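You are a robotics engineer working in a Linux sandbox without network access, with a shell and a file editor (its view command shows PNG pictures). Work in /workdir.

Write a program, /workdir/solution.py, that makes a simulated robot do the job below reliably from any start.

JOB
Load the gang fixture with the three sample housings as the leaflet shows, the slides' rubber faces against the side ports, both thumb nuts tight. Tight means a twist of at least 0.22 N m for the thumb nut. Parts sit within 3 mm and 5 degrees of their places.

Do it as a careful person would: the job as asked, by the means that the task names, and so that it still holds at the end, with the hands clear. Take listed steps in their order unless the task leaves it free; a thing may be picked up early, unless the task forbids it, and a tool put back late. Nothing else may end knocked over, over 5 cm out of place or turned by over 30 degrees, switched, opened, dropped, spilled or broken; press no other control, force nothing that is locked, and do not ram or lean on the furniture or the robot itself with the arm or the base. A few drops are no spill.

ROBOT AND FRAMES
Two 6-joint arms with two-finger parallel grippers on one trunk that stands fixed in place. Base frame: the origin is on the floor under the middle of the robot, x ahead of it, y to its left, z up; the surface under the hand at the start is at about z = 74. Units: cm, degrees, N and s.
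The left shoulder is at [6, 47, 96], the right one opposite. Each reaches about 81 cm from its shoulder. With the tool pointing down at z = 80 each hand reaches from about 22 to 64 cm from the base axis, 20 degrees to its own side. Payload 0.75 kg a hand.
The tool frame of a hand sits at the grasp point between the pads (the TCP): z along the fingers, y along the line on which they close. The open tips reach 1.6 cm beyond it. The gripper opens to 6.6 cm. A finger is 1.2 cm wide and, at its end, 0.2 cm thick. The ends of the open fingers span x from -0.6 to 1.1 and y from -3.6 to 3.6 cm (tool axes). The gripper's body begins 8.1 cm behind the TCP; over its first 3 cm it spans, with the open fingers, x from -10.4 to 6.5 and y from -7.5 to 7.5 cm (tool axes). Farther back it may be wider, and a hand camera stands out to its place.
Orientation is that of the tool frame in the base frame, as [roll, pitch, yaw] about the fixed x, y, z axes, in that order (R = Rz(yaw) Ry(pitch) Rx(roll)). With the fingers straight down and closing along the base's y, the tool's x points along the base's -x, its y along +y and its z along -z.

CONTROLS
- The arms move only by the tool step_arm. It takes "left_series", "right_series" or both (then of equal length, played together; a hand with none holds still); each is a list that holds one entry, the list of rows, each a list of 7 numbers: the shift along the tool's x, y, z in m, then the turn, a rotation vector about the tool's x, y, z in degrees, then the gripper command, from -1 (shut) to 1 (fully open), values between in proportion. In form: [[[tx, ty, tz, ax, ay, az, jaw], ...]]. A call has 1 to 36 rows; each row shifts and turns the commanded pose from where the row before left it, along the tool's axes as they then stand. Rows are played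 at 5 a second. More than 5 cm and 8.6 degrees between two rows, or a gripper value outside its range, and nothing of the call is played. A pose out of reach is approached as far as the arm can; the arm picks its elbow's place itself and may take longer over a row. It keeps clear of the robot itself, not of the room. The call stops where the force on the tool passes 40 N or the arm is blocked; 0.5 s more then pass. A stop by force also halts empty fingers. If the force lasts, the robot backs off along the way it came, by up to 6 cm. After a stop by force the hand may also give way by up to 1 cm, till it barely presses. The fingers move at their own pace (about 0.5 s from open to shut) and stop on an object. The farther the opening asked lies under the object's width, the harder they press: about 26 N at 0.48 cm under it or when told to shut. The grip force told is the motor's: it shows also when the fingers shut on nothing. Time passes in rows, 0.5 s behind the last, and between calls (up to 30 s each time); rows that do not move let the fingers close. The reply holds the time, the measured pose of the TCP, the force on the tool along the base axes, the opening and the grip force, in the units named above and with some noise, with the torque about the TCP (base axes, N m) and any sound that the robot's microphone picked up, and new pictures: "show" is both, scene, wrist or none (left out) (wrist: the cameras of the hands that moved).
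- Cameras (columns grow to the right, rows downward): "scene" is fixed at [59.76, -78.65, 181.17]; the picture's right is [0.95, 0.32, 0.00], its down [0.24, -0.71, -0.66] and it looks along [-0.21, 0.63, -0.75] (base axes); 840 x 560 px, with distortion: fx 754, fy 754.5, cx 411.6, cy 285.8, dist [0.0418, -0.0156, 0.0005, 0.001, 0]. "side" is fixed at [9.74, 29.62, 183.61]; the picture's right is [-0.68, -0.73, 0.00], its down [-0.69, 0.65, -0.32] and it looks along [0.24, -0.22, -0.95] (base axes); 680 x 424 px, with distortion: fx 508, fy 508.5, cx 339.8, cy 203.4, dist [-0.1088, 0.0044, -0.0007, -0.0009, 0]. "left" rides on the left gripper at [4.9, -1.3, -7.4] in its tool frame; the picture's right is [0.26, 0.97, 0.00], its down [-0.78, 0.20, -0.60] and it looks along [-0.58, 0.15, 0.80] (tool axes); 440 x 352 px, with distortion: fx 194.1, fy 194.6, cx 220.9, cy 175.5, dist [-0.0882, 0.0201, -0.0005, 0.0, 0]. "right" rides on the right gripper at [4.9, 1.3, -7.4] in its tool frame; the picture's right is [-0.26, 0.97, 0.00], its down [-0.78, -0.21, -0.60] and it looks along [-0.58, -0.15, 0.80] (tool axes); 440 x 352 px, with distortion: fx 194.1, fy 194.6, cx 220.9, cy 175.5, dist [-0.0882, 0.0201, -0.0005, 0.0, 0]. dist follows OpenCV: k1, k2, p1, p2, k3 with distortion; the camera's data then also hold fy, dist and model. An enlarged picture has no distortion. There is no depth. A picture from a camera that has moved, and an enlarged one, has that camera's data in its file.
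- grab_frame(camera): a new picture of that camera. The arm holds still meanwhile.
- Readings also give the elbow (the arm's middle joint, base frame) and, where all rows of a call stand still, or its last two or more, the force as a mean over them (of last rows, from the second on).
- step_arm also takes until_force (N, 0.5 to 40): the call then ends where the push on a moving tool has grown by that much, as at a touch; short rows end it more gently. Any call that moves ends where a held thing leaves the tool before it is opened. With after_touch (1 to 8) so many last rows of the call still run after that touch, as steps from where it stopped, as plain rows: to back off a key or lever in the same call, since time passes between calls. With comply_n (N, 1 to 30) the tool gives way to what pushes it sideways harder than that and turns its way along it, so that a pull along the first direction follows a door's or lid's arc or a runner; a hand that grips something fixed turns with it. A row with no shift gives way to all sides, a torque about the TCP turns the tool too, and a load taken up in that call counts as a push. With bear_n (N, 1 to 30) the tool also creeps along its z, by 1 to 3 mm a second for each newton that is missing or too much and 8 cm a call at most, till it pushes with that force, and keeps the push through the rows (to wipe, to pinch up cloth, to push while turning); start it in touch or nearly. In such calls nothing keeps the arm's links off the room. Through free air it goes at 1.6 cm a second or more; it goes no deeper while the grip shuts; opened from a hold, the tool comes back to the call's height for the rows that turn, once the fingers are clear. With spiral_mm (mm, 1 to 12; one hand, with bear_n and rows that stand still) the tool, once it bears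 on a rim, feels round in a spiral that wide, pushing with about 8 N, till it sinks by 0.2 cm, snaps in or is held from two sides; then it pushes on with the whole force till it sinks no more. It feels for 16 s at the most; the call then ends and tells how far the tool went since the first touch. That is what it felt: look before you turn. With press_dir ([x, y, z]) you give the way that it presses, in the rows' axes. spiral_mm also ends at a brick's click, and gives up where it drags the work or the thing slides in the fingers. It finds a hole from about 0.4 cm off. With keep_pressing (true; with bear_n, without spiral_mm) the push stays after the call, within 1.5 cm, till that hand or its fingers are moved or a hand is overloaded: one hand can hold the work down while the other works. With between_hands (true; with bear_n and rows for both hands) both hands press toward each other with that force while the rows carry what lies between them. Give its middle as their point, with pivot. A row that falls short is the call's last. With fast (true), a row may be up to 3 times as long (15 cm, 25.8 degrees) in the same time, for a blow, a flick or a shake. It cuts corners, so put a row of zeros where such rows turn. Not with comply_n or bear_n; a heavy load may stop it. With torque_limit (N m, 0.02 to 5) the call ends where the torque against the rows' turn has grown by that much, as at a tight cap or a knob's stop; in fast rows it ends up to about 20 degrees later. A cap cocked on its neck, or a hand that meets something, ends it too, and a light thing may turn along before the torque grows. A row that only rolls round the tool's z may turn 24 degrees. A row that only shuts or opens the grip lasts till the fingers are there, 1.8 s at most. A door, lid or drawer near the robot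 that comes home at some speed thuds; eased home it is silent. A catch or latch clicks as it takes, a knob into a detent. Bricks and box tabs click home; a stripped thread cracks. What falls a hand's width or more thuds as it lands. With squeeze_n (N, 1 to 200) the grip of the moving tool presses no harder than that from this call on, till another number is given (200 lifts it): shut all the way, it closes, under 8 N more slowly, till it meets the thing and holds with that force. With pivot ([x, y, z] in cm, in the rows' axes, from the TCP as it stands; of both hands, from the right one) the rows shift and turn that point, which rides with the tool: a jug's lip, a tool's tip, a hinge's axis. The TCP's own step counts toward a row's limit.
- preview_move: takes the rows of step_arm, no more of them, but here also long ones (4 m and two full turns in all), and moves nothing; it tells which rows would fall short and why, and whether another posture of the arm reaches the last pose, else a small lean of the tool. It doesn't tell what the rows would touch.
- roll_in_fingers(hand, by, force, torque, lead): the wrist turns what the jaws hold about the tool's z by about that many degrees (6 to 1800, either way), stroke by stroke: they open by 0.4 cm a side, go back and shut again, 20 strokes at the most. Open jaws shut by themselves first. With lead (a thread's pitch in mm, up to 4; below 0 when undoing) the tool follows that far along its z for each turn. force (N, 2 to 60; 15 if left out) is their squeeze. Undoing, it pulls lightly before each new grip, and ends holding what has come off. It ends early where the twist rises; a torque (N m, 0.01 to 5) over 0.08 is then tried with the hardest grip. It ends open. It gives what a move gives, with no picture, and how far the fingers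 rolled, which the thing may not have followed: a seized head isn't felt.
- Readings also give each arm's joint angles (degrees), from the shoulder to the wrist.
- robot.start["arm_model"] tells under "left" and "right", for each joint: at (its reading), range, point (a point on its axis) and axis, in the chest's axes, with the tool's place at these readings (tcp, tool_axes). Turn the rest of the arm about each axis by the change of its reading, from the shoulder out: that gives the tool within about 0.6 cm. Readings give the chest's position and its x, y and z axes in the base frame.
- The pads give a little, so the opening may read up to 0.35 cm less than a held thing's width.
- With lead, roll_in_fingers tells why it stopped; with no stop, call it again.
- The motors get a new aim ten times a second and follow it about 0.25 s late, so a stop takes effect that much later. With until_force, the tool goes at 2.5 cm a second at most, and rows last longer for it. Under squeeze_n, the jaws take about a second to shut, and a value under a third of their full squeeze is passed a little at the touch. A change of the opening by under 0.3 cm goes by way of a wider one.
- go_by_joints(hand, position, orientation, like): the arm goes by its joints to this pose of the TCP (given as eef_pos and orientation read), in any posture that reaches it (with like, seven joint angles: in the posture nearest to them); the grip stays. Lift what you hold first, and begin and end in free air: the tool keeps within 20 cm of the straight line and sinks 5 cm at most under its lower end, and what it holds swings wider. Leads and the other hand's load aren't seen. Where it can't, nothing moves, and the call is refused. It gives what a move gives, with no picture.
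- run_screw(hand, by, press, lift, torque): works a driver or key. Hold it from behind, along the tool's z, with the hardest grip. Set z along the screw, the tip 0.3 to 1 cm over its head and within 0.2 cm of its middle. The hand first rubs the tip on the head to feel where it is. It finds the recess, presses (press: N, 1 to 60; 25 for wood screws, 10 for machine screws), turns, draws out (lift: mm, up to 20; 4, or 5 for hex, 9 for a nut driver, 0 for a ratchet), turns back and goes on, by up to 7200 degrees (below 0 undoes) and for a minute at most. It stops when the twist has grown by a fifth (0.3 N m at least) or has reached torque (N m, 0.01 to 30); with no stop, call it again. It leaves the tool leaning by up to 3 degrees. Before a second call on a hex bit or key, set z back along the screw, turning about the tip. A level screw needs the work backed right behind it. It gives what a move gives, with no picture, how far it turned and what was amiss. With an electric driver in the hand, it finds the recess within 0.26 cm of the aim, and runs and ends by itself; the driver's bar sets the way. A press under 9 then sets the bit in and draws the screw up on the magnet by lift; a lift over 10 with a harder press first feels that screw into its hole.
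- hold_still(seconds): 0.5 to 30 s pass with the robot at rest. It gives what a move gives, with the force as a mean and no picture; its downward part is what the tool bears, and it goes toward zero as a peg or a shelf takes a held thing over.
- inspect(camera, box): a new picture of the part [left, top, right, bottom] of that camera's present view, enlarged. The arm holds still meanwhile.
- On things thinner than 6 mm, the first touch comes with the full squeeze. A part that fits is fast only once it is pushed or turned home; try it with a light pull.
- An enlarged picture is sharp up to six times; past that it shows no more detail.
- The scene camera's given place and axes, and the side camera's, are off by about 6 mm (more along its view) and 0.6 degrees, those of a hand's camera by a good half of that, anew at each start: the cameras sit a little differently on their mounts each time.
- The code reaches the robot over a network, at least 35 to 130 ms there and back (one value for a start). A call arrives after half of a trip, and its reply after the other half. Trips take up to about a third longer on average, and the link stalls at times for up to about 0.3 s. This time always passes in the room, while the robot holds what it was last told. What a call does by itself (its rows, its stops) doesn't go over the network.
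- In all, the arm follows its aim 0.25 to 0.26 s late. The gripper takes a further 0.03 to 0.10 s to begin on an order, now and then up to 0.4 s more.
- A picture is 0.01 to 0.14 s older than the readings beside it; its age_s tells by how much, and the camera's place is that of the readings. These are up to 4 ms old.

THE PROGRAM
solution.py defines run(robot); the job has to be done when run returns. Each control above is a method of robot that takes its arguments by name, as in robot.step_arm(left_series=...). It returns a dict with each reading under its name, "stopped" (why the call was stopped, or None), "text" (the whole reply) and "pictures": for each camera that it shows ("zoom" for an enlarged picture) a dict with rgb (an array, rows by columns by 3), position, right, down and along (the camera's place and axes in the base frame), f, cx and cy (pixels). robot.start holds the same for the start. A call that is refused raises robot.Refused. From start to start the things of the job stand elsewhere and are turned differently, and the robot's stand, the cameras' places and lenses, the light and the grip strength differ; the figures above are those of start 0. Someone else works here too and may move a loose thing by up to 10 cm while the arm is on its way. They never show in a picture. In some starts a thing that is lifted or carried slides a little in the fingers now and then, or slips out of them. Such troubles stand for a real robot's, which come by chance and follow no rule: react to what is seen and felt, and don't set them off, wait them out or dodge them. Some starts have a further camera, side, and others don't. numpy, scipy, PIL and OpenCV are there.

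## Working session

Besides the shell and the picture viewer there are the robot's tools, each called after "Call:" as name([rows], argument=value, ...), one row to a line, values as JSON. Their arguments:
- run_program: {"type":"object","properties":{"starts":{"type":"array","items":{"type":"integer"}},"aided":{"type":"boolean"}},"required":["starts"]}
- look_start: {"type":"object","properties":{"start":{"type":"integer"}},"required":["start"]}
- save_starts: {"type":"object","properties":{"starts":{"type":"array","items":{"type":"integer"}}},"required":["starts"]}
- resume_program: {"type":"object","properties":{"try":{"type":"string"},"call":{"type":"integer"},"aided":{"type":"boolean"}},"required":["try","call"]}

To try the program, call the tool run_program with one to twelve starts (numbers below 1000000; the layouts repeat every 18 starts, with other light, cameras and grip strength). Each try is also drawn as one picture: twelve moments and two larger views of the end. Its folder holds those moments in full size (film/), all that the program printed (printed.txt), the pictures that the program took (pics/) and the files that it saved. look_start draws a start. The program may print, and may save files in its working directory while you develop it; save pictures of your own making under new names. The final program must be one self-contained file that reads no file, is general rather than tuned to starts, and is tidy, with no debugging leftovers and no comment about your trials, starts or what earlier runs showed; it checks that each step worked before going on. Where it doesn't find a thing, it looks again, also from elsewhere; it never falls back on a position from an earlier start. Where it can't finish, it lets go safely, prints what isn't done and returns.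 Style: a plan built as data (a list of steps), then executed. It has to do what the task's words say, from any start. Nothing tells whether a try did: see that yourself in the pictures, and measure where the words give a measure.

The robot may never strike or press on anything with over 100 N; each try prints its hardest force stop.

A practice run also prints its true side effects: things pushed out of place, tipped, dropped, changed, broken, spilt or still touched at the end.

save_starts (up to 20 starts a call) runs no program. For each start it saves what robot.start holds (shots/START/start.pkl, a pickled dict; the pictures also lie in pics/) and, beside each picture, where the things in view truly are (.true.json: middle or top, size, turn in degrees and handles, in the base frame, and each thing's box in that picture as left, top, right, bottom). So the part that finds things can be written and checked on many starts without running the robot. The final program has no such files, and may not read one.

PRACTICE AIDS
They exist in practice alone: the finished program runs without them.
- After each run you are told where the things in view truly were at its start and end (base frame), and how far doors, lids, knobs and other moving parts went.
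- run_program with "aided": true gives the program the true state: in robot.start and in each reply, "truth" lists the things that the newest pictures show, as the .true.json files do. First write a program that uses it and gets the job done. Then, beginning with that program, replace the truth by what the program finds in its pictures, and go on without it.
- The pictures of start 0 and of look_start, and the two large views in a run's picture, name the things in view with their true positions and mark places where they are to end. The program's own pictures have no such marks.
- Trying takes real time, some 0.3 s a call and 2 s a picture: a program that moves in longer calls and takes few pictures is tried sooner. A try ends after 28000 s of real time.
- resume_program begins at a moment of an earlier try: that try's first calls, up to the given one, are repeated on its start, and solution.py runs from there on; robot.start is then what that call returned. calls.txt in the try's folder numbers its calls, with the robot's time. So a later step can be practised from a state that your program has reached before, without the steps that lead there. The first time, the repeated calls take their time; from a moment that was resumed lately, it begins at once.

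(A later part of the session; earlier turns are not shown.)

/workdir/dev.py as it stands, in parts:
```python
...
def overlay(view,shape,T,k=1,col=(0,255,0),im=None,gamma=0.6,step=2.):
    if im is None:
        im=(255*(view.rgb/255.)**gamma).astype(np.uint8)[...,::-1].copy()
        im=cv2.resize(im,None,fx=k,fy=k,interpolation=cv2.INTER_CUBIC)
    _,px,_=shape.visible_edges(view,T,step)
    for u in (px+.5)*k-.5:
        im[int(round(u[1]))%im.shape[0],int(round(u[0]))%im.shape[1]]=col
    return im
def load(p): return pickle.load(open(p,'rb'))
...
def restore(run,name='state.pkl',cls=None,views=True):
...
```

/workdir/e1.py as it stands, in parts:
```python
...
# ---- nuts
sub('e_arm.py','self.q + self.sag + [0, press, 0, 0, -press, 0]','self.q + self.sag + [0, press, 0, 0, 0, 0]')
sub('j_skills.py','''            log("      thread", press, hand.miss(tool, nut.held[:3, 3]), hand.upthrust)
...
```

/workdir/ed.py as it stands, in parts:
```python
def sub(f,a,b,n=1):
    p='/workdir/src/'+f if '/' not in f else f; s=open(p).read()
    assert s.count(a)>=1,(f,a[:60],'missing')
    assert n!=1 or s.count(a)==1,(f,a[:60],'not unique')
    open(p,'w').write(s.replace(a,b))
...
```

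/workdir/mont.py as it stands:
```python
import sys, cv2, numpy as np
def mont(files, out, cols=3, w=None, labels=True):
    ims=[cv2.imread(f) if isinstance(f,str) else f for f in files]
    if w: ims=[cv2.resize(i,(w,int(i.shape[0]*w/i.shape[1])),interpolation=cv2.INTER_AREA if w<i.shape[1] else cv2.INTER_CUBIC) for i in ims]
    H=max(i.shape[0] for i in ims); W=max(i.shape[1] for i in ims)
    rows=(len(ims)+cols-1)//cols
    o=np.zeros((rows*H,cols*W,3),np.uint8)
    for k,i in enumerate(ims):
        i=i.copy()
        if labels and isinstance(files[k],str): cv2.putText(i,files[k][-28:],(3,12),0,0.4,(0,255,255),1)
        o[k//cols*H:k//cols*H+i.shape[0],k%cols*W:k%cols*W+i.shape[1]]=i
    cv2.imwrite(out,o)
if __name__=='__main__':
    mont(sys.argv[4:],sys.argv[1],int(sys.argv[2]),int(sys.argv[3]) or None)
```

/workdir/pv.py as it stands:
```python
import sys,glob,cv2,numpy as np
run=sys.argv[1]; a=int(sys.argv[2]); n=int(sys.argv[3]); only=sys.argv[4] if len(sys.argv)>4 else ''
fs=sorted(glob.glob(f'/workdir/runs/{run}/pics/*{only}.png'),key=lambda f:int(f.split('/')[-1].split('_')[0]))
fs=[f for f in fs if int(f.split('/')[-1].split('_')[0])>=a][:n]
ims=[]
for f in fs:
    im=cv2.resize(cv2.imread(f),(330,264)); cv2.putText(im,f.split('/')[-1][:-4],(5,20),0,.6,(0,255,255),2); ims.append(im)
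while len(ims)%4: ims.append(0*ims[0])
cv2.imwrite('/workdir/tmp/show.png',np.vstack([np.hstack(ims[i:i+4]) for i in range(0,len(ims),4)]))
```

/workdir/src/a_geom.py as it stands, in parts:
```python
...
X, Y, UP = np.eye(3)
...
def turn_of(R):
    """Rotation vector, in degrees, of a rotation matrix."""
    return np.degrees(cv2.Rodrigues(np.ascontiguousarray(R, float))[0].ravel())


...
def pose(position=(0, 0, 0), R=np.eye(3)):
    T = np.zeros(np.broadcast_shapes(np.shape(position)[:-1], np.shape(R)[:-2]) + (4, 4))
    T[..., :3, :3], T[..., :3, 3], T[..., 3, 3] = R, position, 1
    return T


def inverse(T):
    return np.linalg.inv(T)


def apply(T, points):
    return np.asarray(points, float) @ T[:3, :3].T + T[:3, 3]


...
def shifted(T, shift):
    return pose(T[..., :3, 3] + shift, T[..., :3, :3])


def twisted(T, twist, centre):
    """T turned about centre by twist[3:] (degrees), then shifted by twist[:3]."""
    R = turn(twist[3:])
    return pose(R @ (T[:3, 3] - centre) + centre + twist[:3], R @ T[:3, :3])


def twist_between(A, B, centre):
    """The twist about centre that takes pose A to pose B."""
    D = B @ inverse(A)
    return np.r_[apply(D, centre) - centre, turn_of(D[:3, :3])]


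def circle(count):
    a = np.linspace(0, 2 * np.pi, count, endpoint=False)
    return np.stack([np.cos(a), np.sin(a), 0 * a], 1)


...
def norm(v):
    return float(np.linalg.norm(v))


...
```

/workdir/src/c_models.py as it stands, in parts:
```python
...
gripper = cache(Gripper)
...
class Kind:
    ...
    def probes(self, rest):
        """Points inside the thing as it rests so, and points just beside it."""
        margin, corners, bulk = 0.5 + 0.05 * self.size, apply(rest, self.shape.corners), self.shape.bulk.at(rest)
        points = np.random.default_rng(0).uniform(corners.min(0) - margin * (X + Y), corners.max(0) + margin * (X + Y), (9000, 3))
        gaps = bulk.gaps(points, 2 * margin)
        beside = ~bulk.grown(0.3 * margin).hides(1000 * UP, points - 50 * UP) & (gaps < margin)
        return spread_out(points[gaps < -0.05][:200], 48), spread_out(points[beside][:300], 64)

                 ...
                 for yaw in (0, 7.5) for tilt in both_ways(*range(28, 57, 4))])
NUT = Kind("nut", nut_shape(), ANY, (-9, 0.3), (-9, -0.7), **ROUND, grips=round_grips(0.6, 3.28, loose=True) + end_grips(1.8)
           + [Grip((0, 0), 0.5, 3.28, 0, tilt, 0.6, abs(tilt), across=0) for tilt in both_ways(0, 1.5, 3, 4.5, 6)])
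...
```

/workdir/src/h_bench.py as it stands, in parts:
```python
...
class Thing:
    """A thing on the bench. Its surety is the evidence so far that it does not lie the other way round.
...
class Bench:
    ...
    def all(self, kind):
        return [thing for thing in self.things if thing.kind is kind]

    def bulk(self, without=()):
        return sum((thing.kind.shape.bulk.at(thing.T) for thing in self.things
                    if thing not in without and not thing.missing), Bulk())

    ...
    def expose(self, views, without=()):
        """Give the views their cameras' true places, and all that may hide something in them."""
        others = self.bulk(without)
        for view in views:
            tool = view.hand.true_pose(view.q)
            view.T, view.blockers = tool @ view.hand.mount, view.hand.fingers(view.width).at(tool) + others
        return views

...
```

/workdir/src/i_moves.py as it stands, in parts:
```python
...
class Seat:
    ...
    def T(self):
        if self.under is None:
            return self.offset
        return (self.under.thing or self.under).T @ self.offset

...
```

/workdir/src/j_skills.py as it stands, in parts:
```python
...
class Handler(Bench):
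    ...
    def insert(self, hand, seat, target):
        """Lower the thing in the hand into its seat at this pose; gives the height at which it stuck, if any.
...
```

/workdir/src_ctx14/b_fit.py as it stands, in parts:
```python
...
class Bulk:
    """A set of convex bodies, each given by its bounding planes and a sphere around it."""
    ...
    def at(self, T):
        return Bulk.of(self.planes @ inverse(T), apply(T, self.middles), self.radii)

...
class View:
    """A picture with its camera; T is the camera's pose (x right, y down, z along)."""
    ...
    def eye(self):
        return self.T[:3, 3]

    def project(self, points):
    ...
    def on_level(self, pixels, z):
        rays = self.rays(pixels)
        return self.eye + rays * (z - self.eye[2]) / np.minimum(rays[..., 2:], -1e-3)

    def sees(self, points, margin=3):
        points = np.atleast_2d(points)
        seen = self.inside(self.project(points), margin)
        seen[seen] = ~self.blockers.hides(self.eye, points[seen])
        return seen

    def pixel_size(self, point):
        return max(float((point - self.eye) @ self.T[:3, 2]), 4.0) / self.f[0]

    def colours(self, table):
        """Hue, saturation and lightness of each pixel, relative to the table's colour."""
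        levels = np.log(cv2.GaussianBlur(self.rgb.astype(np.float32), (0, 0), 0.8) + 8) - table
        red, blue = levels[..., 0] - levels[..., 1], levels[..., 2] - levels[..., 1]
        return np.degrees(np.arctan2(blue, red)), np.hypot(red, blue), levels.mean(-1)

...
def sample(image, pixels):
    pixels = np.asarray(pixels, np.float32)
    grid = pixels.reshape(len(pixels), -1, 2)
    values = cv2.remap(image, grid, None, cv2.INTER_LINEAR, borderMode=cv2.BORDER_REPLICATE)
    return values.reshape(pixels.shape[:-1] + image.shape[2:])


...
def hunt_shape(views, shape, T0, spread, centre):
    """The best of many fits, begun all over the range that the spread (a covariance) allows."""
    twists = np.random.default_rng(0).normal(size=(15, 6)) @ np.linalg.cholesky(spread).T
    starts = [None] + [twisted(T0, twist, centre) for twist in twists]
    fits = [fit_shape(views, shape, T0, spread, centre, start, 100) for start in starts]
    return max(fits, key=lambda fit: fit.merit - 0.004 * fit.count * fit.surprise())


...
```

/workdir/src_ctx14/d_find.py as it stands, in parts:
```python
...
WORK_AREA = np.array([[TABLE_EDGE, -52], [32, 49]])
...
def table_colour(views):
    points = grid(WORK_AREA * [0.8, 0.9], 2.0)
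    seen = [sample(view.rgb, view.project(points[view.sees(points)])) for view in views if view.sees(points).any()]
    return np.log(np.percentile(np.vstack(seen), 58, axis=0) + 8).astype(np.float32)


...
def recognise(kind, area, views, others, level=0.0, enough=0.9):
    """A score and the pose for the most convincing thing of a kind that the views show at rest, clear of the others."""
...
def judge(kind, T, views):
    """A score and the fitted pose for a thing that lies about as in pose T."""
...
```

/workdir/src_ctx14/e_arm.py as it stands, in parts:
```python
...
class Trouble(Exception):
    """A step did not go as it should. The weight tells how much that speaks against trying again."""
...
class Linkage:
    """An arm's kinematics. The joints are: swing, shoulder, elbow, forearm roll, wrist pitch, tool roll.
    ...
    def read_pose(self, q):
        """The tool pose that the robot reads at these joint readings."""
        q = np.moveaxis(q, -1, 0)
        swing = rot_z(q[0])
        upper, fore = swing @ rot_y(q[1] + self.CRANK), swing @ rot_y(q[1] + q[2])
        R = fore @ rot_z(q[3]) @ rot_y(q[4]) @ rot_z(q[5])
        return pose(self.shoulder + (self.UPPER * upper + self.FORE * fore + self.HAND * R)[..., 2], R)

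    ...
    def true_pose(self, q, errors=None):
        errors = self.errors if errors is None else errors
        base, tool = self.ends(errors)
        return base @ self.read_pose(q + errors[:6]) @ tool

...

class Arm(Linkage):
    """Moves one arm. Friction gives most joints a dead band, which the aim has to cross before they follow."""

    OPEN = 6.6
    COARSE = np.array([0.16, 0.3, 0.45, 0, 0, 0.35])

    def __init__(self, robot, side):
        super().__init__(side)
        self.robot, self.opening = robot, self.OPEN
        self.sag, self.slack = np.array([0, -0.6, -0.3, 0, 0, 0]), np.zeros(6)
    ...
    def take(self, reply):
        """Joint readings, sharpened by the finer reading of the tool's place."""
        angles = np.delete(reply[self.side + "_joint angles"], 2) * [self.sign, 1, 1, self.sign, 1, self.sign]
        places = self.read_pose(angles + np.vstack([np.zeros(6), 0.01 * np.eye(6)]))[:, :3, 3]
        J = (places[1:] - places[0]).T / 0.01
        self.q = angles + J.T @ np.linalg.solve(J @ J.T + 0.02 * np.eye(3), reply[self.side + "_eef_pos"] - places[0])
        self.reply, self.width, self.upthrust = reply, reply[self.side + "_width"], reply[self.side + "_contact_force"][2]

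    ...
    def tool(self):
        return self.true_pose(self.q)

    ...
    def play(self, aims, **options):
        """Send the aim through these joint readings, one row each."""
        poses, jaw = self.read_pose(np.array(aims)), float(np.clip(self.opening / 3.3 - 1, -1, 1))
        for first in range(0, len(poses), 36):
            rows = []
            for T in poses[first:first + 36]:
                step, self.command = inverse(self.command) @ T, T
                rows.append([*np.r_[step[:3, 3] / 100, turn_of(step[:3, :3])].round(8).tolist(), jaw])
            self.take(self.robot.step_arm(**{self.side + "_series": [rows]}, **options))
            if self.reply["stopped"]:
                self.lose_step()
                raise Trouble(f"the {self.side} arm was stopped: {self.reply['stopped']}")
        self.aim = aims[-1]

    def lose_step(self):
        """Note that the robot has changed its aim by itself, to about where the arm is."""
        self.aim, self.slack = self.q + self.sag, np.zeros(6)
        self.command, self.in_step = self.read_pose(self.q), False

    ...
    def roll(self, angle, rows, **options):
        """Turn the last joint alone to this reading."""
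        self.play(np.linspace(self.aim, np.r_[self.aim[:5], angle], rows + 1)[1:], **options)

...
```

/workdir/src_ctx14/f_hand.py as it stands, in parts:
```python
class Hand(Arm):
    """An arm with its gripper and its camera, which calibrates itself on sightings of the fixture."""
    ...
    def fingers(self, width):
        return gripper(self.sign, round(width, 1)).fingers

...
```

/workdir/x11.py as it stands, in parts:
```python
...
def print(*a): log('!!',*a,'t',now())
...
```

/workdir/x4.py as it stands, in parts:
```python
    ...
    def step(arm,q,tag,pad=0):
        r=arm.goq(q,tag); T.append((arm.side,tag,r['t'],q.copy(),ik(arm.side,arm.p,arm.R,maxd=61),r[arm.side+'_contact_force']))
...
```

View /workdir/tmp/show.png

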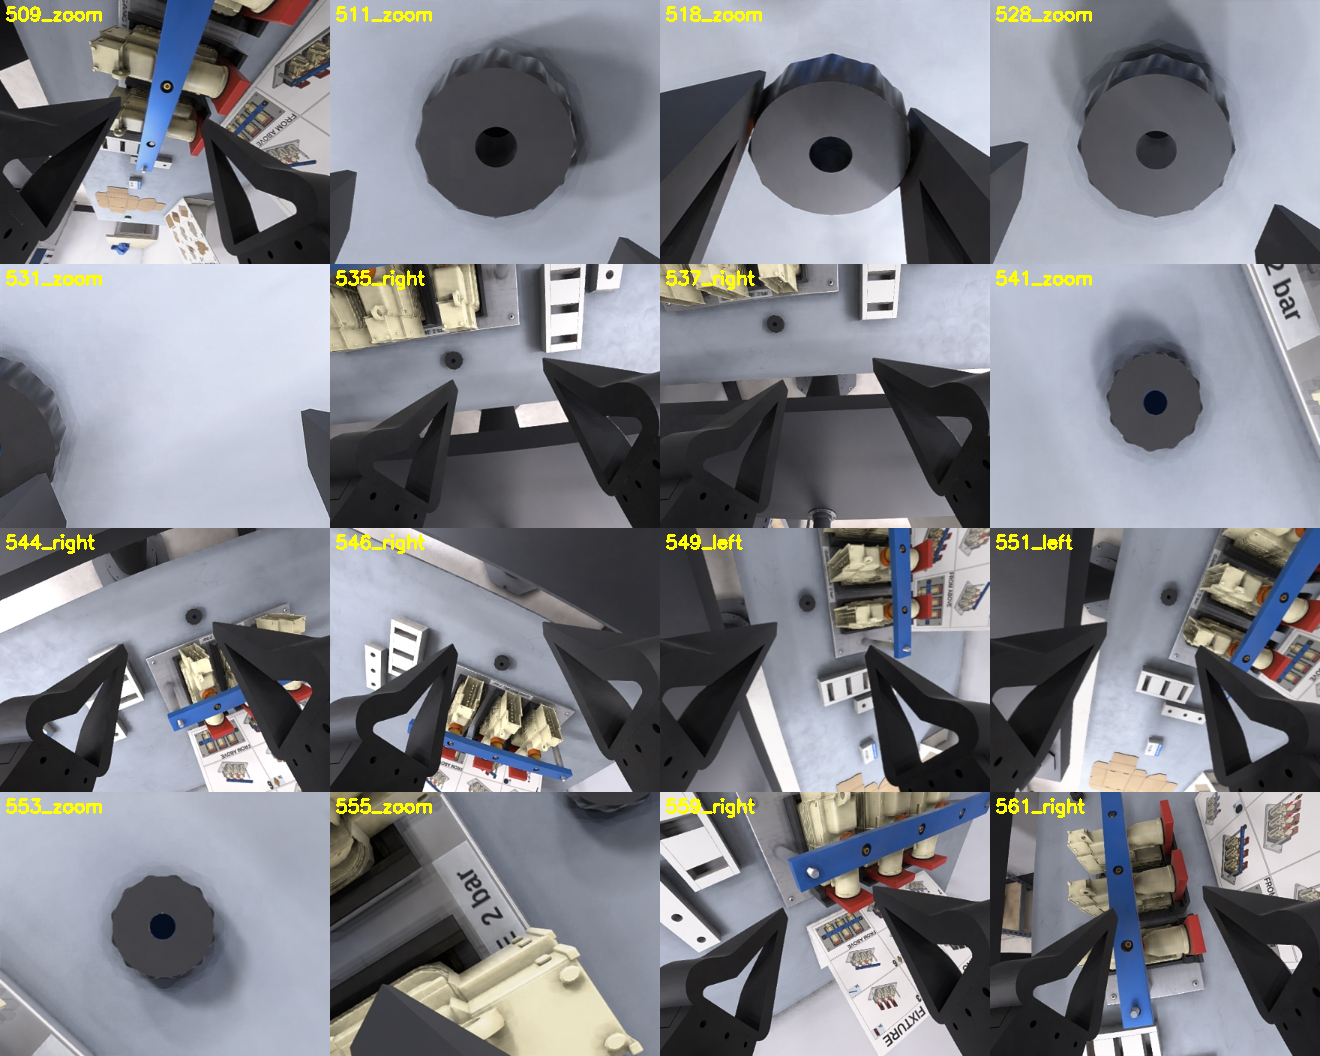

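```bash
cd /workdir && cat runs/043_start72/pics/541_zoom.json; cat > t71.py <<'EOF'
from dev import *
import sys
def pic(run,name):
    d=json.load(open(f'runs/{run}/pics/{name}.json')); d['rgb']=cv2.imread(f'runs/{run}/pics/{name}.png')[...,::-1].copy()
    v=View(d); v.T=shifted(v.T,-74*UP); return v
class H: pass
if __name__=='__main__':
  run='043_start72'
  for side,names in (('right',('541_zoom',)),('left',('553_zoom','574_zoom','600_zoom','609_zoom'))):
    fs=sorted(glob.glob(f'runs/{run}/pics/0[0-6]?_{side}.png'))[2:9]
    vs=[pic(run,f.split('/')[-1][:-4]) for f in fs]
    for v in vs: v.T=shifted(v.T,[-47,-11,0]); v.blockers=gripper(-1 if side=='left' else 1,6.6).fingers.at(v.T@inverse(pose([4.9,1.3*(side=='right')*2-1.3,-7.4],np.eye(3))))
    tc=table_colour(vs); print(side,np.exp(tc)-8)
    for name in names:
        v=pic(run,name); v.hand=H(); v.hand.table_colour=tc
        p=v.on_level(v.size[None]/2,1.8)[0]*(X+Y)
        fit=hunt_shape([v],NUT.shape,pose(p),np.diag([.4,.4,1.5,2,2,2])**2,p)
        print(name,fit.T[:3,3],fit.share,fit.count, 'px',v.pixel_size(p))
        v.T=shifted(v.T,-fit.T[2,3]*UP); p=fit.T[:3,3]*(X+Y)
        print([x[tuple(v.project(p+[1,0,1.8]).astype(int)[::-1])] for x in v.colours(tc)])
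        print(recognise(NUT,p[:2]+[[-2],[2]],[v],Bulk(),enough=np.inf)[0], judge(NUT,pose(p),[v])[0])
        cv2.imwrite(f'tmp/n_{name}.png',overlay(v,NUT.shape,pose(p),2))
EOF
python3 t71.py
```

```text
{"position": [33.35, 4.95, 106.19], "right": [0.8944, -0.4472, 0.0162], "down": [-0.4355, -0.8617, 0.2601], "along": [-0.1024, -0.2397, -0.9655], "f": 1122.1, "cx": 260.9, "cy": 509.2, "age_s": 0.026}right [136. 136. 144.]
541_zoom [33.07  5.77 -0.33] 0.701657458563536 84.66666666666667 px 0.027508699719220802
[np.float32(-37.225597), np.float32(0.005745331), np.float32(-0.6072715)]
   judge nut [33.08  5.77  0.07] -0.01 0.63 73.67
0.0 0.32485814018872833
left [131. 133. 141.]
553_zoom [34.06  5.81 -0.67] 0.7163558750842507 91.1 px 0.025091405186440697
[np.float32(11.092174), np.float32(0.028862353), np.float32(-0.62349606)]
   judge nut [34.04  5.82  0.02] -0.06 0.7 88.68
0.0 0.37861098664463094
574_zoom [33.85  5.97 -0.54] 0.7577959500131256 121.69534313725491 px 0.020680082792313988
[np.float32(-11.898753), np.float32(0.020347046), np.float32(-0.60634166)]
   judge nut [33.85  5.99  0.01] -0.01 0.72 117.54
0.0 0.42070723558392625
600_zoom [33.92  6.82 -0.49] 0.7048097433427372 128.0375 px 0.020641453044690772
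[np.float32(-29.387962), np.float32(0.02246394), np.float32(-0.60005254)]
   judge nut [33.92  6.83 -0.01] -0.02 0.73 131.0
0.0 0.4232809253290974
609_zoom [33.52  5.95 -0.7 ] 0.7400355871886122 99.02380952380952 px 0.023816403301278946
[np.float32(0.9904026), np.float32(0.027807575), np.float32(-0.46925545)]
   judge nut [33.52  5.9  -0.01] 0.0 0.74 98.17
0.0 0.4362500000000001
```

```bash
cd /workdir && cat > t72.py <<'EOF'
from dev import *
import sys
class H: pass
inside,beside=NUT.probes(pose())
top=np.vstack([r*circle(8) for r in (.8,1.3)])+1.8*UP
for run in sorted(glob.glob('runs/04[02]_start*')):
    S=load(run+'/state.pkl'); F=open(run+'/views.pkl','rb'); out=[]
    nuts=[T for n,T,_ in load(run+'/step3.pkl')['things'] if n=='nut'] if os.path.exists(run+'/step3.pkl') else []
    far=[]; farb=[]
    while True:
        try: d=pickle.load(F)
        except EOFError: break
        f=d.get('fitted')
        if not(f and f[0]=='nut' and abs(f[2][2,3])<.5) and not 14<=d['number']<26: continue
        d['rgb']=cv2.imdecode(d.pop('jpg'),1); v=View.__new__(View); v.__dict__.update(d); v.blockers=Bulk()
        L=v.colours(S['hands'][d['side']]['table_colour'])[2]
        if f:
            out.append((np.median(sample(L,v.project(apply(f[2],top)))),np.percentile(sample(L,v.project(apply(f[2],1.25*beside*(X+Y)))),30)))
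        else:
            h=Linkage(d['side']); h.__dict__.update(S['hands'][d['side']]); tool=h.true_pose(d['q']); v.T=tool@h.mount; v.blockers=gripper(h.sign,6.6).fingers.at(tool)
            for T in nuts:
                if v.sees(apply(T,top)).all(): far.append(np.median(sample(L,v.project(apply(T,top*[.6,.6,1])))))
    print(run[5:],'close top',np.array(out)[:,0] if out else '', 'beside',np.array(out)[:,1] if out else '','far',np.array(far))
EOF
python3 t72.py
```

```text
040_start36 close top [ 0.07 -0.22 -0.69 -0.21 -0.45 -0.62] beside [ 0.07 -0.68  0.04  0.11  0.32  0.09] far [-0.37 -0.72 -0.5  -0.84 -1.16 -1.1  -0.9  -0.78]
040_start37 close top [-0.03  0.11] beside [-0.06 -0.54] far [-1.06 -0.86 -0.94 -0.9  -1.01 -0.73]
040_start38 close top [-0.07 -0.25 -0.85 -0.31 -0.54 -0.7 ] beside [-0.12 -0.67 -0.04  0.12  0.2   0.04] far [-0.65 -0.32 -1.13 -1.04]
040_start39 close top [ 0.03  0.02 -0.83 -0.71 -0.55 -0.81] beside [-0.04 -0.92 -0.06 -0.33  0.36 -0.1 ] far [-1.06 -1.14 -0.6  -1.06 -1.05]
040_start40 close top [-0.13  0.09 -0.77 -0.74 -0.8  -0.79] beside [-0.14 -0.53  0.04 -0.14  0.16 -0.11] far [-0.85 -0.92 -0.53 -1.16]
040_start41 close top [-1.15 -0.54] beside [-1.23 -0.56] far [-0.82 -0.91 -0.69]
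040_start42 close top [ 0.13 -0.12 -0.93 -0.71] beside [-0.05 -0.71 -0.25 -0.58] far [-0.96 -0.4  -0.26 -0.7  -0.73 -0.94]
040_start44 close top [-0.03  0.07 -0.6  -0.45 -0.66 -0.95] beside [-0.29 -0.6  -0.08 -0.    0.06 -0.19] far [-0.89 -0.16 -0.96 -1.12 -0.37 -1.09 -0.88 -0.65 -0.87]
040_start45 close top [-0.8] beside [-0.33] far [-0.38 -0.61 -0.72 -0.93 -0.75 -0.88 -0.74 -0.48 -0.87 -0.65 -0.99 -0.92]
040_start46 close top [-0.71 -0.54 -0.68 -0.78] beside [ 0.02  0.06  0.28 -0.  ] far [-0.89 -0.59 -1.05 -0.74 -0.99 -0.65 -1.19 -0.91 -1.06]
040_start49 close top [-0.43] beside [-0.3] far [-0.79 -0.41 -1.23 -0.8  -1.14 -0.87]
042_start55 close top [0.08] beside [0.03] far [-1.02 -0.85 -0.86 -0.99 -1.04]
042_start59 close top [-0.7  -0.85 -0.8  -0.81 -0.93] beside [-0.75 -0.12 -0.07  0.15 -0.19] far [-0.73 -0.78 -0.68 -0.66]
042_start61 close top [-0.47 -0.63 -0.59 -0.83] beside [-0.18 -0.16  0.29 -0.05] far [-0.82 -1.05 -0.85 -0.98 -0.65 -0.96]
042_start63 close top [-1.21 -0.86 -0.55 -0.71 -0.89] beside [-1.26 -0.08 -0.01  0.09 -0.15] far [-0.33 -0.6  -0.6  -0.81 -0.76 -0.54]
042_start65 close top [ 0.16 -0.02 -1.06 -0.83 -0.71] beside [ 0.12 -0.32 -0.41 -0.39  0.21] far [-1.05 -0.89 -1.04 -0.97]
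042_start66 close top [ 0.05  0.07 -0.6  -0.25 -0.73 -0.67] beside [-0.07 -0.41  0.12  0.21  0.21  0.  ] far [-0.81 -1.03 -1.28 -0.98 -0.83 -0.94]
042_start67 close top  beside  far []
042_start68 close top [-0.89 -0.62 -0.71 -0.74] beside [ 0.01 -0.13  0.2  -0.12] far [-1.1  -0.77 -1.12 -0.93 -1.04 -1.11 -0.68]
042_start69 close top [-0.13 -0.83 -0.55 -0.67 -0.76] beside [-0.27  0.02 -0.02  0.13 -0.06] far [-0.92 -0.97]
042_start70 close top [ 0.12 -0.23 -0.7  -0.49 -0.74 -0.69] beside [-0.11 -0.39  0.12 -0.    0.19 -0.05] far [-0.47 -0.2  -0.92 -0.51 -0.24 -0.39]
042_start71 close top [-0.88 -0.68 -0.91 -0.91] beside [-0.22 -0.22 -0.01 -0.15] far [-0.96 -0.72 -1.09 -0.88 -1.13 -1.1  -1.15]
```

```bash
cd /workdir && sed -n 60,100p dev.py; cat t60.py | head -40
```

```text
    if os.path.exists(f'/workdir/runs/{run}/views.pkl') and views:
        F=open(f'/workdir/runs/{run}/views.pkl','rb')
        try:
            while 1: d=pickle.load(F); d['rgb']=cv2.imdecode(d.pop('jpg'),1); S['views'].append(d)
        except EOFError: pass
    for d in S['views']:
        v=View.__new__(View); v.__dict__.update(d); v.hand=H[d['side']]; v.blurred={}; v.blockers=Bulk(); b.views.append(v)
    b.things=[Thing(KINDS[n],T) for n,T,_ in S['things']]; b.extra=S['extra']
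    return b
FIX={**{s:(47,11) for s in(0,2,8,9,13,15,16)},**{s:(57,1) for s in(1,3,7,11,14)},5:(52,6),10:(52,6),4:(47,6),6:(47,21),12:(42,6),17:(42,6)}
NAMES={'sample housing':(HOUSING,180),'blanking slide':(SLIDE,90),'clamp bar':(BAR,90),'sealing sleeve':(SLEEVE,0),'test nipple':(NIPPLE,0),'thumb nut':(NUT,0)}
def true_things(s):
    from vis import truth
    out=[]; F=np.r_[FIX[s%18],74]
    for t in truth(s%18):
        if t['name'] in NAMES:
            k,y=NAMES[t['name']]; T=pose(np.r_[t['centre'][:2],t['foot_top_z'][0]]-F,rot_z(t['yaw']+y))
            if t.get('tilt',0)>45: T=pose(np.r_[t['centre'][:2],74]-F,rot_z(t['yaw']+90))@k.rests[1]
            out.append(Thing(k,T))
    return out
LEAF={1:(12.26,-10.27,3),4:(15.13,13,0),6:(21.8,-10.8,0),9:(20.17,-9.88,-3),13:(20.55,-8.08,1),17:(16.3,1.67,8),0:(16.8,5.2,-2),2:(24.6,-.2,0),3:(16.2,6.2,7),5:(20.2,1.8,-15),7:(18.5,-9.9,3),8:(22.1,8.3,-5),10:(20.3,7.4,-3),11:(24.4,.8,0),12:(21,-2.5,11),14:(21.1,4.8,-8),15:(20.1,4,-2),16:(18,11.4,7)}
def true_bench(s,cls=None):
    s%=18
    b=(cls or Bench)(FakeRobot()); b.surveyed=True
    for h in b.hands: h.stand=pose(-np.r_[FIX[s],74]); h.q=h.rest.copy(); h.keep_elbow_within(SHELF_EDGE-5.5)
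    TT=true_things(s); sl=np.array([t.T for t in TT if t.kind is SLIDE]); L=LEAF[s]
    for t in TT:
        if t.T[2,2]<.5: t.T=twisted(t.T,np.r_[0,0,0,0,0,180.],t.middle)
    b.things+=TT+[Thing(LEAFLET,pose([*L[:2],0],rot_z(L[2]))),Thing(SLIDE_HOLDER,pose(sl[:,:3,3].mean(0)*[1,1,0],sl[0,:3,:3])),Thing(NIPPLE_HOLDER,pose([-1.4,-32.1,0] if s==4 else [2,-33,0]))]
    return b
class Obj: pass
def part_views(kind):
    out=[]
    for d in load('/workdir/tmp/parts.pkl'):
        if d['fitted'][0]==kind:
            v=View.__new__(View); v.__dict__.update(d); v.rgb=cv2.imdecode(d['png'],1); v.blockers=Bulk.of(*d['fitted'][3]); v.hand=Obj(); v.hand.table_colour=d['table']; v.hand.tool=d['tool']; out.append(v)
    return out
from dev import *
import dev,sys
dev.log=lambda *a:0
for run in sys.argv[1:]:
    b=restore(run,cls=Loader); b.surveyed=True
    V=[v for v in b.views if hasattr(v,'fitted') and KINDS[v.fitted[0]].small and v.fitted[1][2,3]<3.5]
    b.things=b.things[:1]
    for v in V:
        k=KINDS[v.fitted[0]]; T=v.fitted[2]; t0=time.time(); m=apply(T,k.shape.middle)
        if m[2]>3: continue
        g=b.guesses(k,T,m[:2]+[[-2],[2]],[v],[])
        s,G=g[0]
        print(run,v.number,k.name,'was',m,round(T[2,2],1),'now',round(s,2),G is not None and (apply(G,k.shape.middle),round(G[2,2],1)),[round(x[0],2) for x in g[1:]],round(time.time()-t0,1))
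```

```bash
cd /workdir && cat > t73.py <<'EOF'
from dev import *
import dev,sys
from multiprocessing import Pool
dev.log=lambda *a:0
def job(run):
    if not os.path.exists(f'runs/{run}/step3.pkl'): return ''
    b=restore(run,'step3.pkl',cls=Loader); b.surveyed=True
    allv=b.views; views=allv[:24]; nuts=b.all(NUT); out=run[:3]+run[9:]
    close=[v for v in allv if getattr(v,'fitted',None) and v.fitted[0]=='nut' and abs(v.fitted[2][2,3])<.5 and v.fitted[2][2,2]>.98]
    for lim in (-.7,-.55,-.42):
        NUT.lightness=(-9,lim); b.things=[t for t in b.things if t.kind is not NUT]; res=[]
        for k in range(3):
            s,T=recognise(NUT,WORK_AREA,b.expose(views),b.bulk())
            res.append(f"{s:.2f}"+('' if T is not None and min(norm(T[:3,3]-n.T[:3,3]) for n in nuts)<1 else '!'))
            if T is not None: b.things.append(Thing(NUT,T))
        b.things=[t for t in b.things if t.kind is not NUT]
        keep=b.things; b.things=b.things[:1]
        cl=[recognise(NUT,v.fitted[2][:2,3]+[[-2],[2]],b.expose([v]),Bulk(),enough=np.inf)[0] for v in close]
        b.things=keep
        out+=f" | {' '.join(res)} c {' '.join(f'{x:.1f}' for x in cl)}"
    return out
runs=[r[5:] for r in sorted(glob.glob('runs/04[02]_start*'))]
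with Pool(2) as p:
    for o in p.imap(job,runs): print(o,flush=True)
EOF
timeout 570 python3 t73.py
```

```text
04036 | 1.02 1.02 0.34! c 0.8 0.8 0.0 0.8 | 1.10 1.06 0.28! c 1.0 0.8 0.7 0.9 | 1.13 1.10 0.56! c 1.0 0.0 0.8 1.0
04037 | 1.14 0.88 0.66! c  | 1.17 0.93 0.63! c  | 1.18 0.97 0.70! c 
04038 | 1.12 0.96 0.58! c 1.0 0.8 0.0 0.8 | 1.17 0.99 0.51! c 1.0 0.8 0.8 1.0 | 1.21 1.00 0.52! c 1.0 0.8 0.9 1.0
04039 | 1.21 1.03 0.79! c 1.0 0.9 0.0 1.0 | 1.22 1.08 0.72! c 1.0 1.0 0.8 1.0 | 1.22 1.10 0.32! c 0.9 1.0 0.9 1.0
04040 | 1.15 1.07 0.31! c 0.9 0.9 0.9 1.0 | 1.18 1.11 0.71! c 1.0 0.9 0.9 1.0 | 1.18 1.15 0.34! c 0.9 0.9 0.9 1.0
04041 | 1.07 1.04 0.31! c  | 1.12 1.09 0.31! c  | 1.14 1.13 0.28! c 
04042 | 1.06 1.00 0.32! c 0.9 0.8 | 1.11 1.01 0.53! c 0.9 1.0 | 1.14 1.01 0.20! c 0.9 1.0
04044 | 1.09 1.09 0.74! c 0.8 0.1 0.8 1.0 | 1.12 1.11 0.35! c 0.9 0.1 0.9 1.0 | 1.13 1.12 0.71! c 1.0 0.9 1.0 1.0
04045 | 0.93 0.91 0.39! c  | 1.00 0.97 0.35! c  | 1.02 1.01 0.66! c 
04046 | 0.83 0.27! 0.29! c 0.8 0.0 0.7 0.8 | 0.87 0.86 0.36! c 0.9 0.9 0.9 0.9 | 0.88 0.89 0.35! c 0.9 1.0 1.0 0.9
04049 | 1.10 1.02 0.68! c  | 1.15 1.05 0.38! c  | 1.16 1.10 0.77! c 
04255 | 1.14 1.10 0.68! c  | 1.16 1.15 0.38! c  | 1.17 1.16 0.39! c 
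04259 | 1.01 0.94 0.77! c 1.0 1.0 0.9 1.0 | 1.09 1.04 0.73! c 1.0 1.0 0.9 1.0 | 1.12 1.09 0.71! c 1.0 1.0 0.9 1.0
04261 | 1.13 1.06 0.72! c 0.1 0.9 0.0 0.9 | 1.19 1.11 0.35! c 0.8 1.0 0.7 0.9 | 1.20 1.15 0.66! c 0.9 1.0 0.9 0.9
04263 | 1.04 1.02 0.59! c 1.0 0.0 0.7 1.0 | 1.09 1.08 0.24! c 1.0 0.8 0.9 1.0 | 1.12 1.10 0.61! c 1.0 0.9 0.9 0.9
04265 | 1.13 1.07 0.68! c 1.0 1.0 0.8 | 1.16 1.12 0.71! c 0.9 1.0 1.0 | 1.16 1.14 0.71! c 0.9 1.0 1.0
04266 | 1.06 1.00 0.25! c 0.8 0.0 0.8 0.8 | 1.10 1.03 0.27! c 0.9 0.8 0.9 1.0 | 1.11 1.01 0.74! c 1.0 0.0 1.0 1.0

04268 | 1.18 0.83 0.66! c 0.9 0.9 0.7 0.9 | 1.19 0.87 0.31! c 0.9 0.9 0.8 1.0 | 1.19 0.90 0.33! c 1.0 1.0 0.8 1.0
04269 | 0.98 0.92 0.66! c 0.9 0.0 0.7 0.9 | 1.05 0.98 0.37! c 0.9 0.8 0.9 1.0 | 1.07 1.03 0.35! c 0.9 1.0 0.9 0.9
04270 | 1.00 0.89 0.28! c 0.8 0.0 0.8 0.8 | 1.03 0.92 0.43! c 1.0 0.9 1.0 1.0 | 1.08 0.95 0.80! c 1.0 0.9 1.0 1.0
04271 | 1.00 0.95 0.24! c 1.0 0.8 1.0 1.0 | 1.05 1.02 0.21! c 1.0 1.0 1.0 1.0 | 1.07 1.06 0.25! c 1.0 1.0 0.9 0.9
```

```bash
cd /workdir && sed -i 's/for lim in (-.7,-.55,-.42)/for lim in (-.47,)/' t73.py && timeout 570 python3 t73.py; sed -i 's/NUT = Kind("nut", nut_shape(), ANY, (-9, 0.3), (-9, -0.7)/NUT = Kind("nut", nut_shape(), ANY, (-9, 0.3), (-9, -0.47)/' src/c_models.py; python3 t71.py | grep -v "judge\|float32"
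```

```text
04036 | 1.12 1.09 0.46! c 1.0 0.8 0.8 1.0
04037 | 1.17 0.95 0.49! c 
04038 | 1.20 1.00 0.73! c 1.0 0.8 0.9 1.0
04039 | 1.23 1.10 0.70! c 0.9 1.0 0.9 1.0
04040 | 1.18 1.13 0.62! c 0.9 1.0 0.9 1.0
04041 | 1.13 1.12 0.24! c 
04042 | 1.13 1.01 0.28! c 0.9 1.0
04044 | 1.13 1.11 0.35! c 1.0 0.8 1.0 1.0
04045 | 1.01 1.01 0.69! c 
04046 | 0.87 0.87 0.36! c 0.9 1.0 1.0 0.9
04049 | 1.16 1.07 0.39! c 
04255 | 1.17 1.16 0.72! c 
04259 | 1.11 1.08 0.72! c 1.0 1.0 0.9 1.0
04261 | 1.20 1.14 0.71! c 0.9 1.0 0.9 0.9
04263 | 1.11 1.09 0.25! c 1.0 0.9 0.9 1.0
04265 | 1.16 1.14 0.71! c 0.9 1.0 1.0
04266 | 1.10 1.02 0.25! c 1.0 0.0 1.0 1.0

04268 | 1.19 0.89 0.31! c 1.0 1.0 0.8 1.0
04269 | 1.07 1.01 0.38! c 0.8 0.9 0.9 1.0
04270 | 1.06 0.94 0.39! c 1.0 0.9 1.0 1.0
04271 | 1.06 1.05 0.20! c 1.0 1.0 1.0 0.9
right [136. 136. 144.]
541_zoom [33.07  5.77 -0.33] 0.701657458563536 84.66666666666667 px 0.027508699719220802
   candidate nut [33.08  5.74 -0.14] 1 0 0.85 0.69 87.67 0.95 True
   candidate nut [33.08  5.74 -0.13] 1 0 0.85 0.69 87.67 0.95 True
   candidate nut [33.08  5.74 -0.13] 1 0 0.85 0.69 87.67 0.95 True
   candidate nut [33.08  5.74 -0.13] 1 0 0.85 0.69 87.67 0.95 True
0.9471894033075151 0.7557794012354593
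left [131. 133. 141.]
553_zoom [34.06  5.81 -0.67] 0.7163558750842507 91.1 px 0.025091405186440697
   candidate nut [34.07  5.8   0.01] 1 0 0.85 0.69 88.0 0.94 True
   candidate nut [34.07  5.8   0.02] 1 0 0.85 0.68 87.0 0.93 True
   candidate nut [34.07  5.8   0.02] 1 0 0.85 0.68 87.0 0.94 True
   candidate nut [34.07  5.8   0.02] 1 0 0.85 0.69 87.5 0.94 True
0.9428636259418524 0.8121607433625371
574_zoom [33.85  5.97 -0.54] 0.7577959500131256 121.69534313725491 px 0.020680082792313988
   candidate nut [33.82  5.99  0.04] 1 1 0.84 0.67 116.17 0.93 True
   candidate nut [33.82  5.98  0.03] 1 0 0.84 0.69 117.83 0.94 True
   candidate nut [33.82  5.99  0.04] 1 0 0.84 0.69 117.83 0.94 True
   candidate nut [33.82  5.99  0.04] 1 0 0.84 0.69 118.67 0.94 True
   candidate nut [33.8   5.96  1.91] -1 -180 0.86 0.56 107.0 0.76 True
   candidate nut [33.8   5.96  1.91] -1 -180 0.86 0.56 107.0 0.76 True
   candidate nut [33.8   5.96  1.91] -1 -180 0.86 0.56 107.0 0.76 True
0.9426534224513676 0.8477158072923348
600_zoom [33.92  6.82 -0.49] 0.7048097433427372 128.0375 px 0.020641453044690772
   candidate nut [33.93  6.82  0.  ] 1 0 0.85 0.69 132.5 0.95 True
   candidate nut [33.93  6.82  0.  ] 1 0 0.85 0.69 132.5 0.95 True
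   candidate nut [33.93  6.82  0.  ] 1 0 0.85 0.69 132.0 0.95 True
   candidate nut [33.93  6.82  0.  ] 1 0 0.85 0.69 131.5 0.95 True
   candidate nut [33.96  6.84  1.8 ] -1 -180 0.87 0.58 109.0 0.78 True
   candidate nut [33.96  6.84  1.8 ] -1 -180 0.87 0.58 109.0 0.78 True
   candidate nut [33.96  6.84  1.8 ] -1 -180 0.87 0.58 109.0 0.78 True
   candidate nut [33.96  6.84  1.8 ] -1 -180 0.87 0.58 109.0 0.78 True
0.9504657337027682 0.856324586780641
609_zoom [33.52  5.95 -0.7 ] 0.7400355871886122 99.02380952380952 px 0.023816403301278946
   candidate nut [33.52  5.94  0.  ] 1 0 0.2 0.73 97.0 0.79 True
0.7869583755778382 0.4241484744043558
```

```bash
cd /workdir && cat runs/043_start75/printed.txt | cut -c1-100; awk '{print}' runs/043_start75/calls.txt | grep -n "go_by_joints\|stop\|refus" | head -20; sed -n '1,3p' runs/043_start75/calls.txt;  ls runs/043_start75/pics | grep png | tr '\n' ' ' | tail -c 700
```

```text
load: a nut is not where it was
load: row 1 steps farther than a row can; nothing moved
tighten: the left arm was stopped: stopped in row 1 (left hand): the force on the tool passed its li
tighten: the left arm was stopped: stopped in row 2 (left hand): the force on the tool passed its li
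tighten: the left arm was stopped: stopped in row 2 (left hand): the held thing left the tool; the c
tighten: row 1 steps farther than a row can; nothing moved
tighten: the left arm was stopped: stopped in row 2 (left hand): the force on the tool passed its li
The fixture is loaded and both nuts are tight.
3:3 1.2 s go_by_joints
5:5 5.7 s go_by_joints
799:799 1382.8 s go_by_joints
836:836 1465.5 s go_by_joints
881:881 1569.0 s go_by_joints
907:907 1636.0 s go_by_joints
924:924 1672.8 s go_by_joints
943:943 1709.5 s go_by_joints
1 0.1 s grab_frame
2 0.2 s grab_frame
3 1.2 s go_by_joints
m.png 462_zoom.png 472_zoom.png 473_zoom.png 484_zoom.png 487_zoom.png 497_zoom.png 498_zoom.png 515_zoom.png 518_zoom.png 528_zoom.png 536_zoom.png 539_zoom.png 547_zoom.png 548_zoom.png 565_zoom.png 568_zoom.png 576_zoom.png 577_zoom.png 588_zoom.png 590_zoom.png 597_zoom.png 598_zoom.png 609_zoom.png 613_zoom.png 622_zoom.png 623_zoom.png 639_zoom.png 641_zoom.png 649_zoom.png 658_zoom.png 661_zoom.png 668_zoom.png 669_zoom.png 733_zoom.png 738_left.png 740_left.png 742_zoom.png 744_left.png 746_left.png 749_right.png 751_right.png 754_zoom.png 756_left.png 758_left.png 760_left.png 762_left.png 766_right.png 768_right.png 770_right.png 773_zoom.png 775_zoom.png 782_zoom.png 783_zoom.png 
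```

```bash
cd /workdir && cat > e9.py <<'EOF'
from ed import *
sub('e_arm.py','''        poses, jaw = self.read_pose(np.array(aims)), float(np.clip(self.opening / 3.3 - 1, -1, 1))
        for first in range(0, len(poses), 36):
            rows = []
            for T in poses[first:first + 36]:
                step, self.command = inverse(self.command) @ T, T
                rows.append([*np.r_[step[:3, 3] / 100, turn_of(step[:3, :3])].round(8).tolist(), jaw])
            self.take(self.robot.step_arm(**{self.side + "_series": [rows]}, **options))
            if self.reply["stopped"]:
                self.lose_step()
                raise Trouble(f"the {self.side} arm was stopped: {self.reply['stopped']}")
        self.aim = aims[-1]
''','''        poses, jaw = [self.command], float(np.clip(self.opening / 3.3 - 1, -1, 1))
        for T in self.read_pose(np.array(aims)):
            poses += row_ends(poses[-1], T)
        steps = inverse(poses[:-1]) @ poses[1:]
        rows = [[*np.r_[step[:3, 3] / 100, turn_of(step[:3, :3])].round(8).tolist(), jaw] for step in steps]
        for first in range(0, len(rows), 36):
            self.take(self.robot.step_arm(**{self.side + "_series": [rows[first:first + 36]]}, **options))
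            self.command = poses[:first + 37][-1]
            if self.reply["stopped"]:
                self.lose_step()
                raise Trouble(f"the {self.side} arm was stopped: {self.reply['stopped']}")
        self.aim = aims[-1]
''')
sub('e_arm.py','''        """Send the aim through these joint readings, one row each."""''','''        """Send the aim through these joint readings."""''')
sub('e_arm.py','''class Arm(Linkage):
''','''def row_ends(start, end):
    """The poses by which rows lead from start to end: as a rule just the end, more where a row cannot go so far."""
    twist = twist_between(start, end, start[:3, 3])
    rolls = norm(twist[:3]) + norm(np.cross(twist[3:], start[:3, 2])) < 1e-4
    count = 1 + int(max(norm(twist[:3]) / 4.9, norm(twist[3:]) / (23 if rolls else 8.4)))
    return [twisted(start, twist * k / count, start[:3, 3]) for k in range(1, count)] + [end]


class Arm(Linkage):
''')
EOF
python3 e9.py; python3 - <<'EOF'
import sys; sys.path.insert(0,'/workdir')
from dev import *
class R(FakeRobot):
    def step_arm(s,**k):
        r=np.array(list(k.values())[0][0]); print(len(r),r[:2].round(3).tolist()); return {**s.start,'stopped':None}
h=Hand(R(),'left'); h.roll(h.q[5]+170,16); h.roll(-165,16); h.roll(165,36);h.roll(-165,40); print(abs(h.command-h.read_pose(h.aim)).max())
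EOF
python3 pv.py 043_start75 733 19
```

```text
17 [[0.0, 0.0, -0.003, 0.368, -0.26, 5.312, 1.0], [0.0, 0.0, -0.003, 0.368, -0.26, 5.312, 1.0]]
16 [[0.0, -0.0, -0.0, 0.0, -0.0, -17.181, 1.0], [-0.0, 0.0, -0.0, -0.0, 0.0, -17.181, 1.0]]
36 [[0.0, -0.0, -0.0, -0.0, -0.0, 9.167, 1.0], [0.0, -0.0, -0.0, -0.0, -0.0, 9.167, 1.0]]
36 [[0.0, -0.0, -0.0, -0.0, -0.0, -8.25, 1.0], [0.0, -0.0, -0.0, -0.0, -0.0, -8.25, 1.0]]
4 [[0.0, 0.0, -0.0, 0.0, 0.0, -8.25, 1.0], [0.0, -0.0, -0.0, -0.0, 0.0, -8.25, 1.0]]
0.0
```

View /workdir/tmp/show.png

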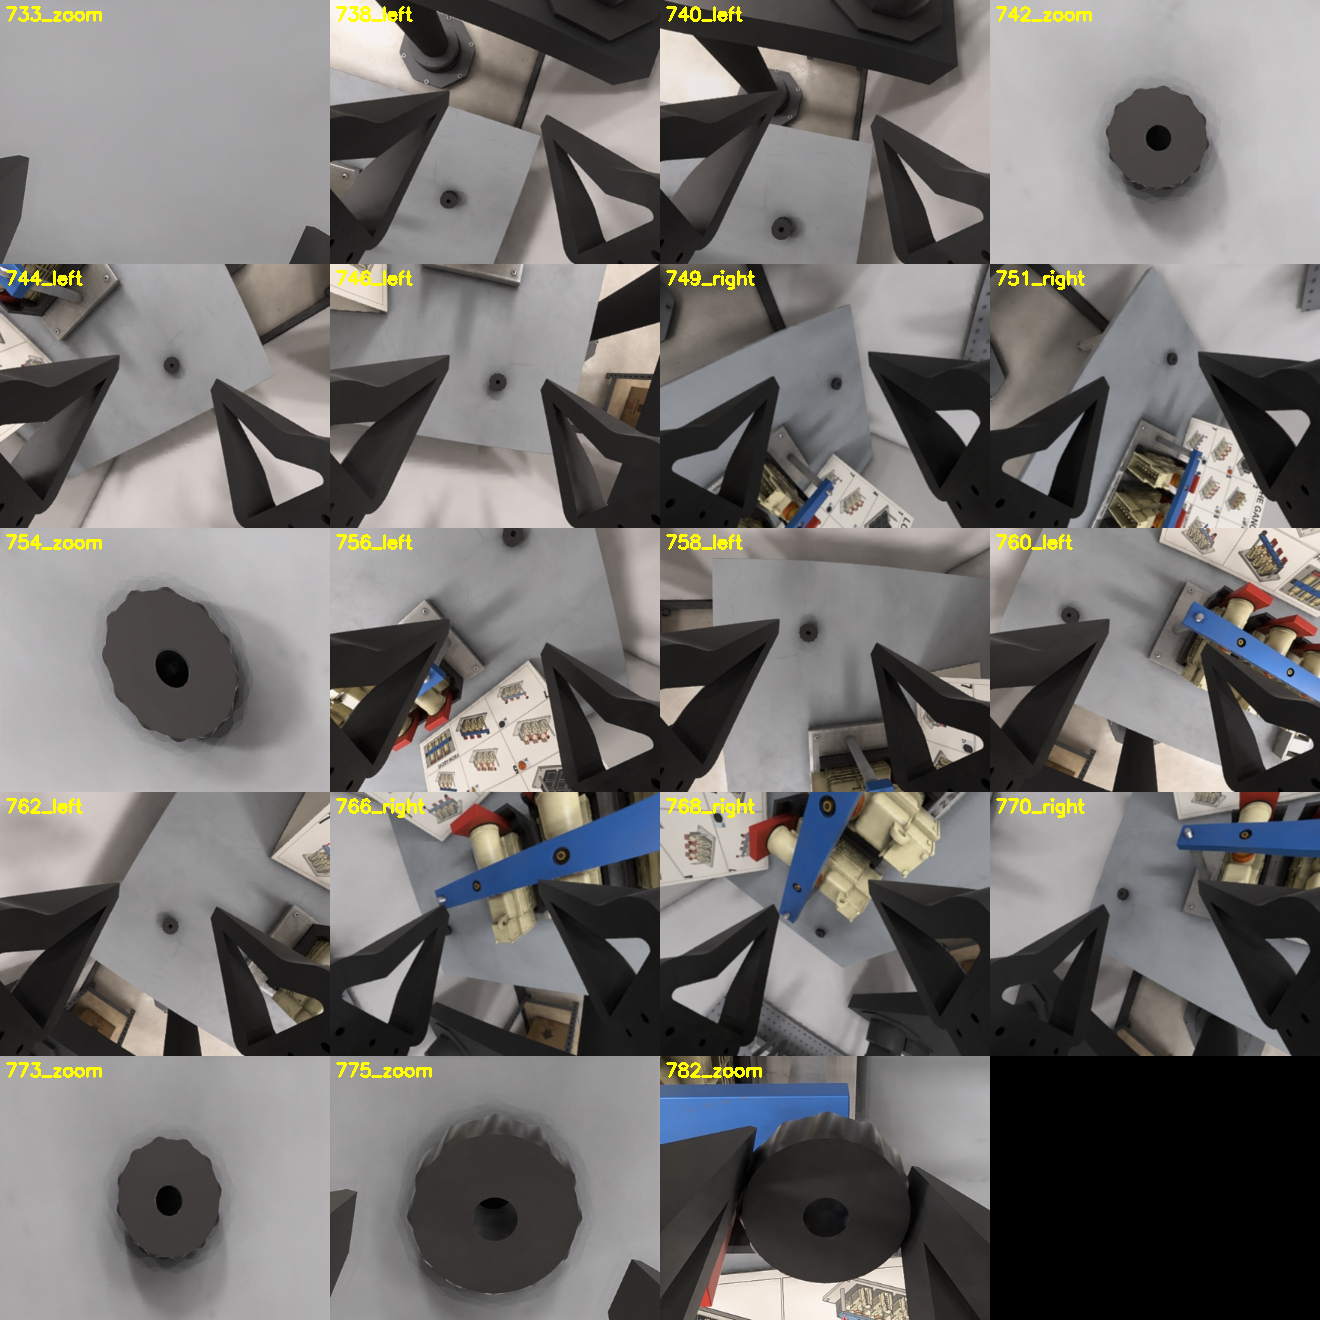

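```bash
cd /workdir && ls runs/043_start77/pics | grep png | tr '\n' ' ' | sed 's/.png//g; s/_zoom/z/g; s/_left/L/g; s/_right/R/g' | tail -c 900
```

```text
z 1070z 1073z 1075L 1077L 1080R 1082R 1085z 1088z 1092L 1094L 1096z 1098z 1100L 1102L 1105R 1107R 1110z 1113z 116z 123z 130z 135z 143z 145R 148R 150z 153z 160z 167z 175z 177R 179R 182R 184R 187L 189L 193z 196z 204z 221z 230z 232R 234R 236z 238R 240R 243L 246L 249R 251R 253R 255R 259L 261L 263L 266R 268R 271R 273R 275R 283R 285R 288z 290z 297z 311z 320z 322R 324R 326z 328z 337z 355z 363z 365R 367R 369z 372z 380z 386z 387z 400z 402z 410z 411z 422z 424z 431z 432z 450z 452z 459z 460z 477z 484z 485z 487z 494z 495z 512z 519z 520z 523z 531z 532z 554z 555z 575z 576z 597z 598z 624z 628z 629z 660z 661z 681z 682z 700z 701z 721z 722z 742z 743z 768z 769z 788z 798z 800z 812R 814R 816z 818z 825z 826z 853z 859z 860z 862z 870z 878z 881z 892z 893z 905z 908z 915z 916z 930z 932z 935z 939L 942L 945z 948z 950L 952L 955R 957R 960z 962z 966L 968L 970z 974z 976L 978L 981R 983R 986z 988z 990L 992L 994L 996L 999R 
```

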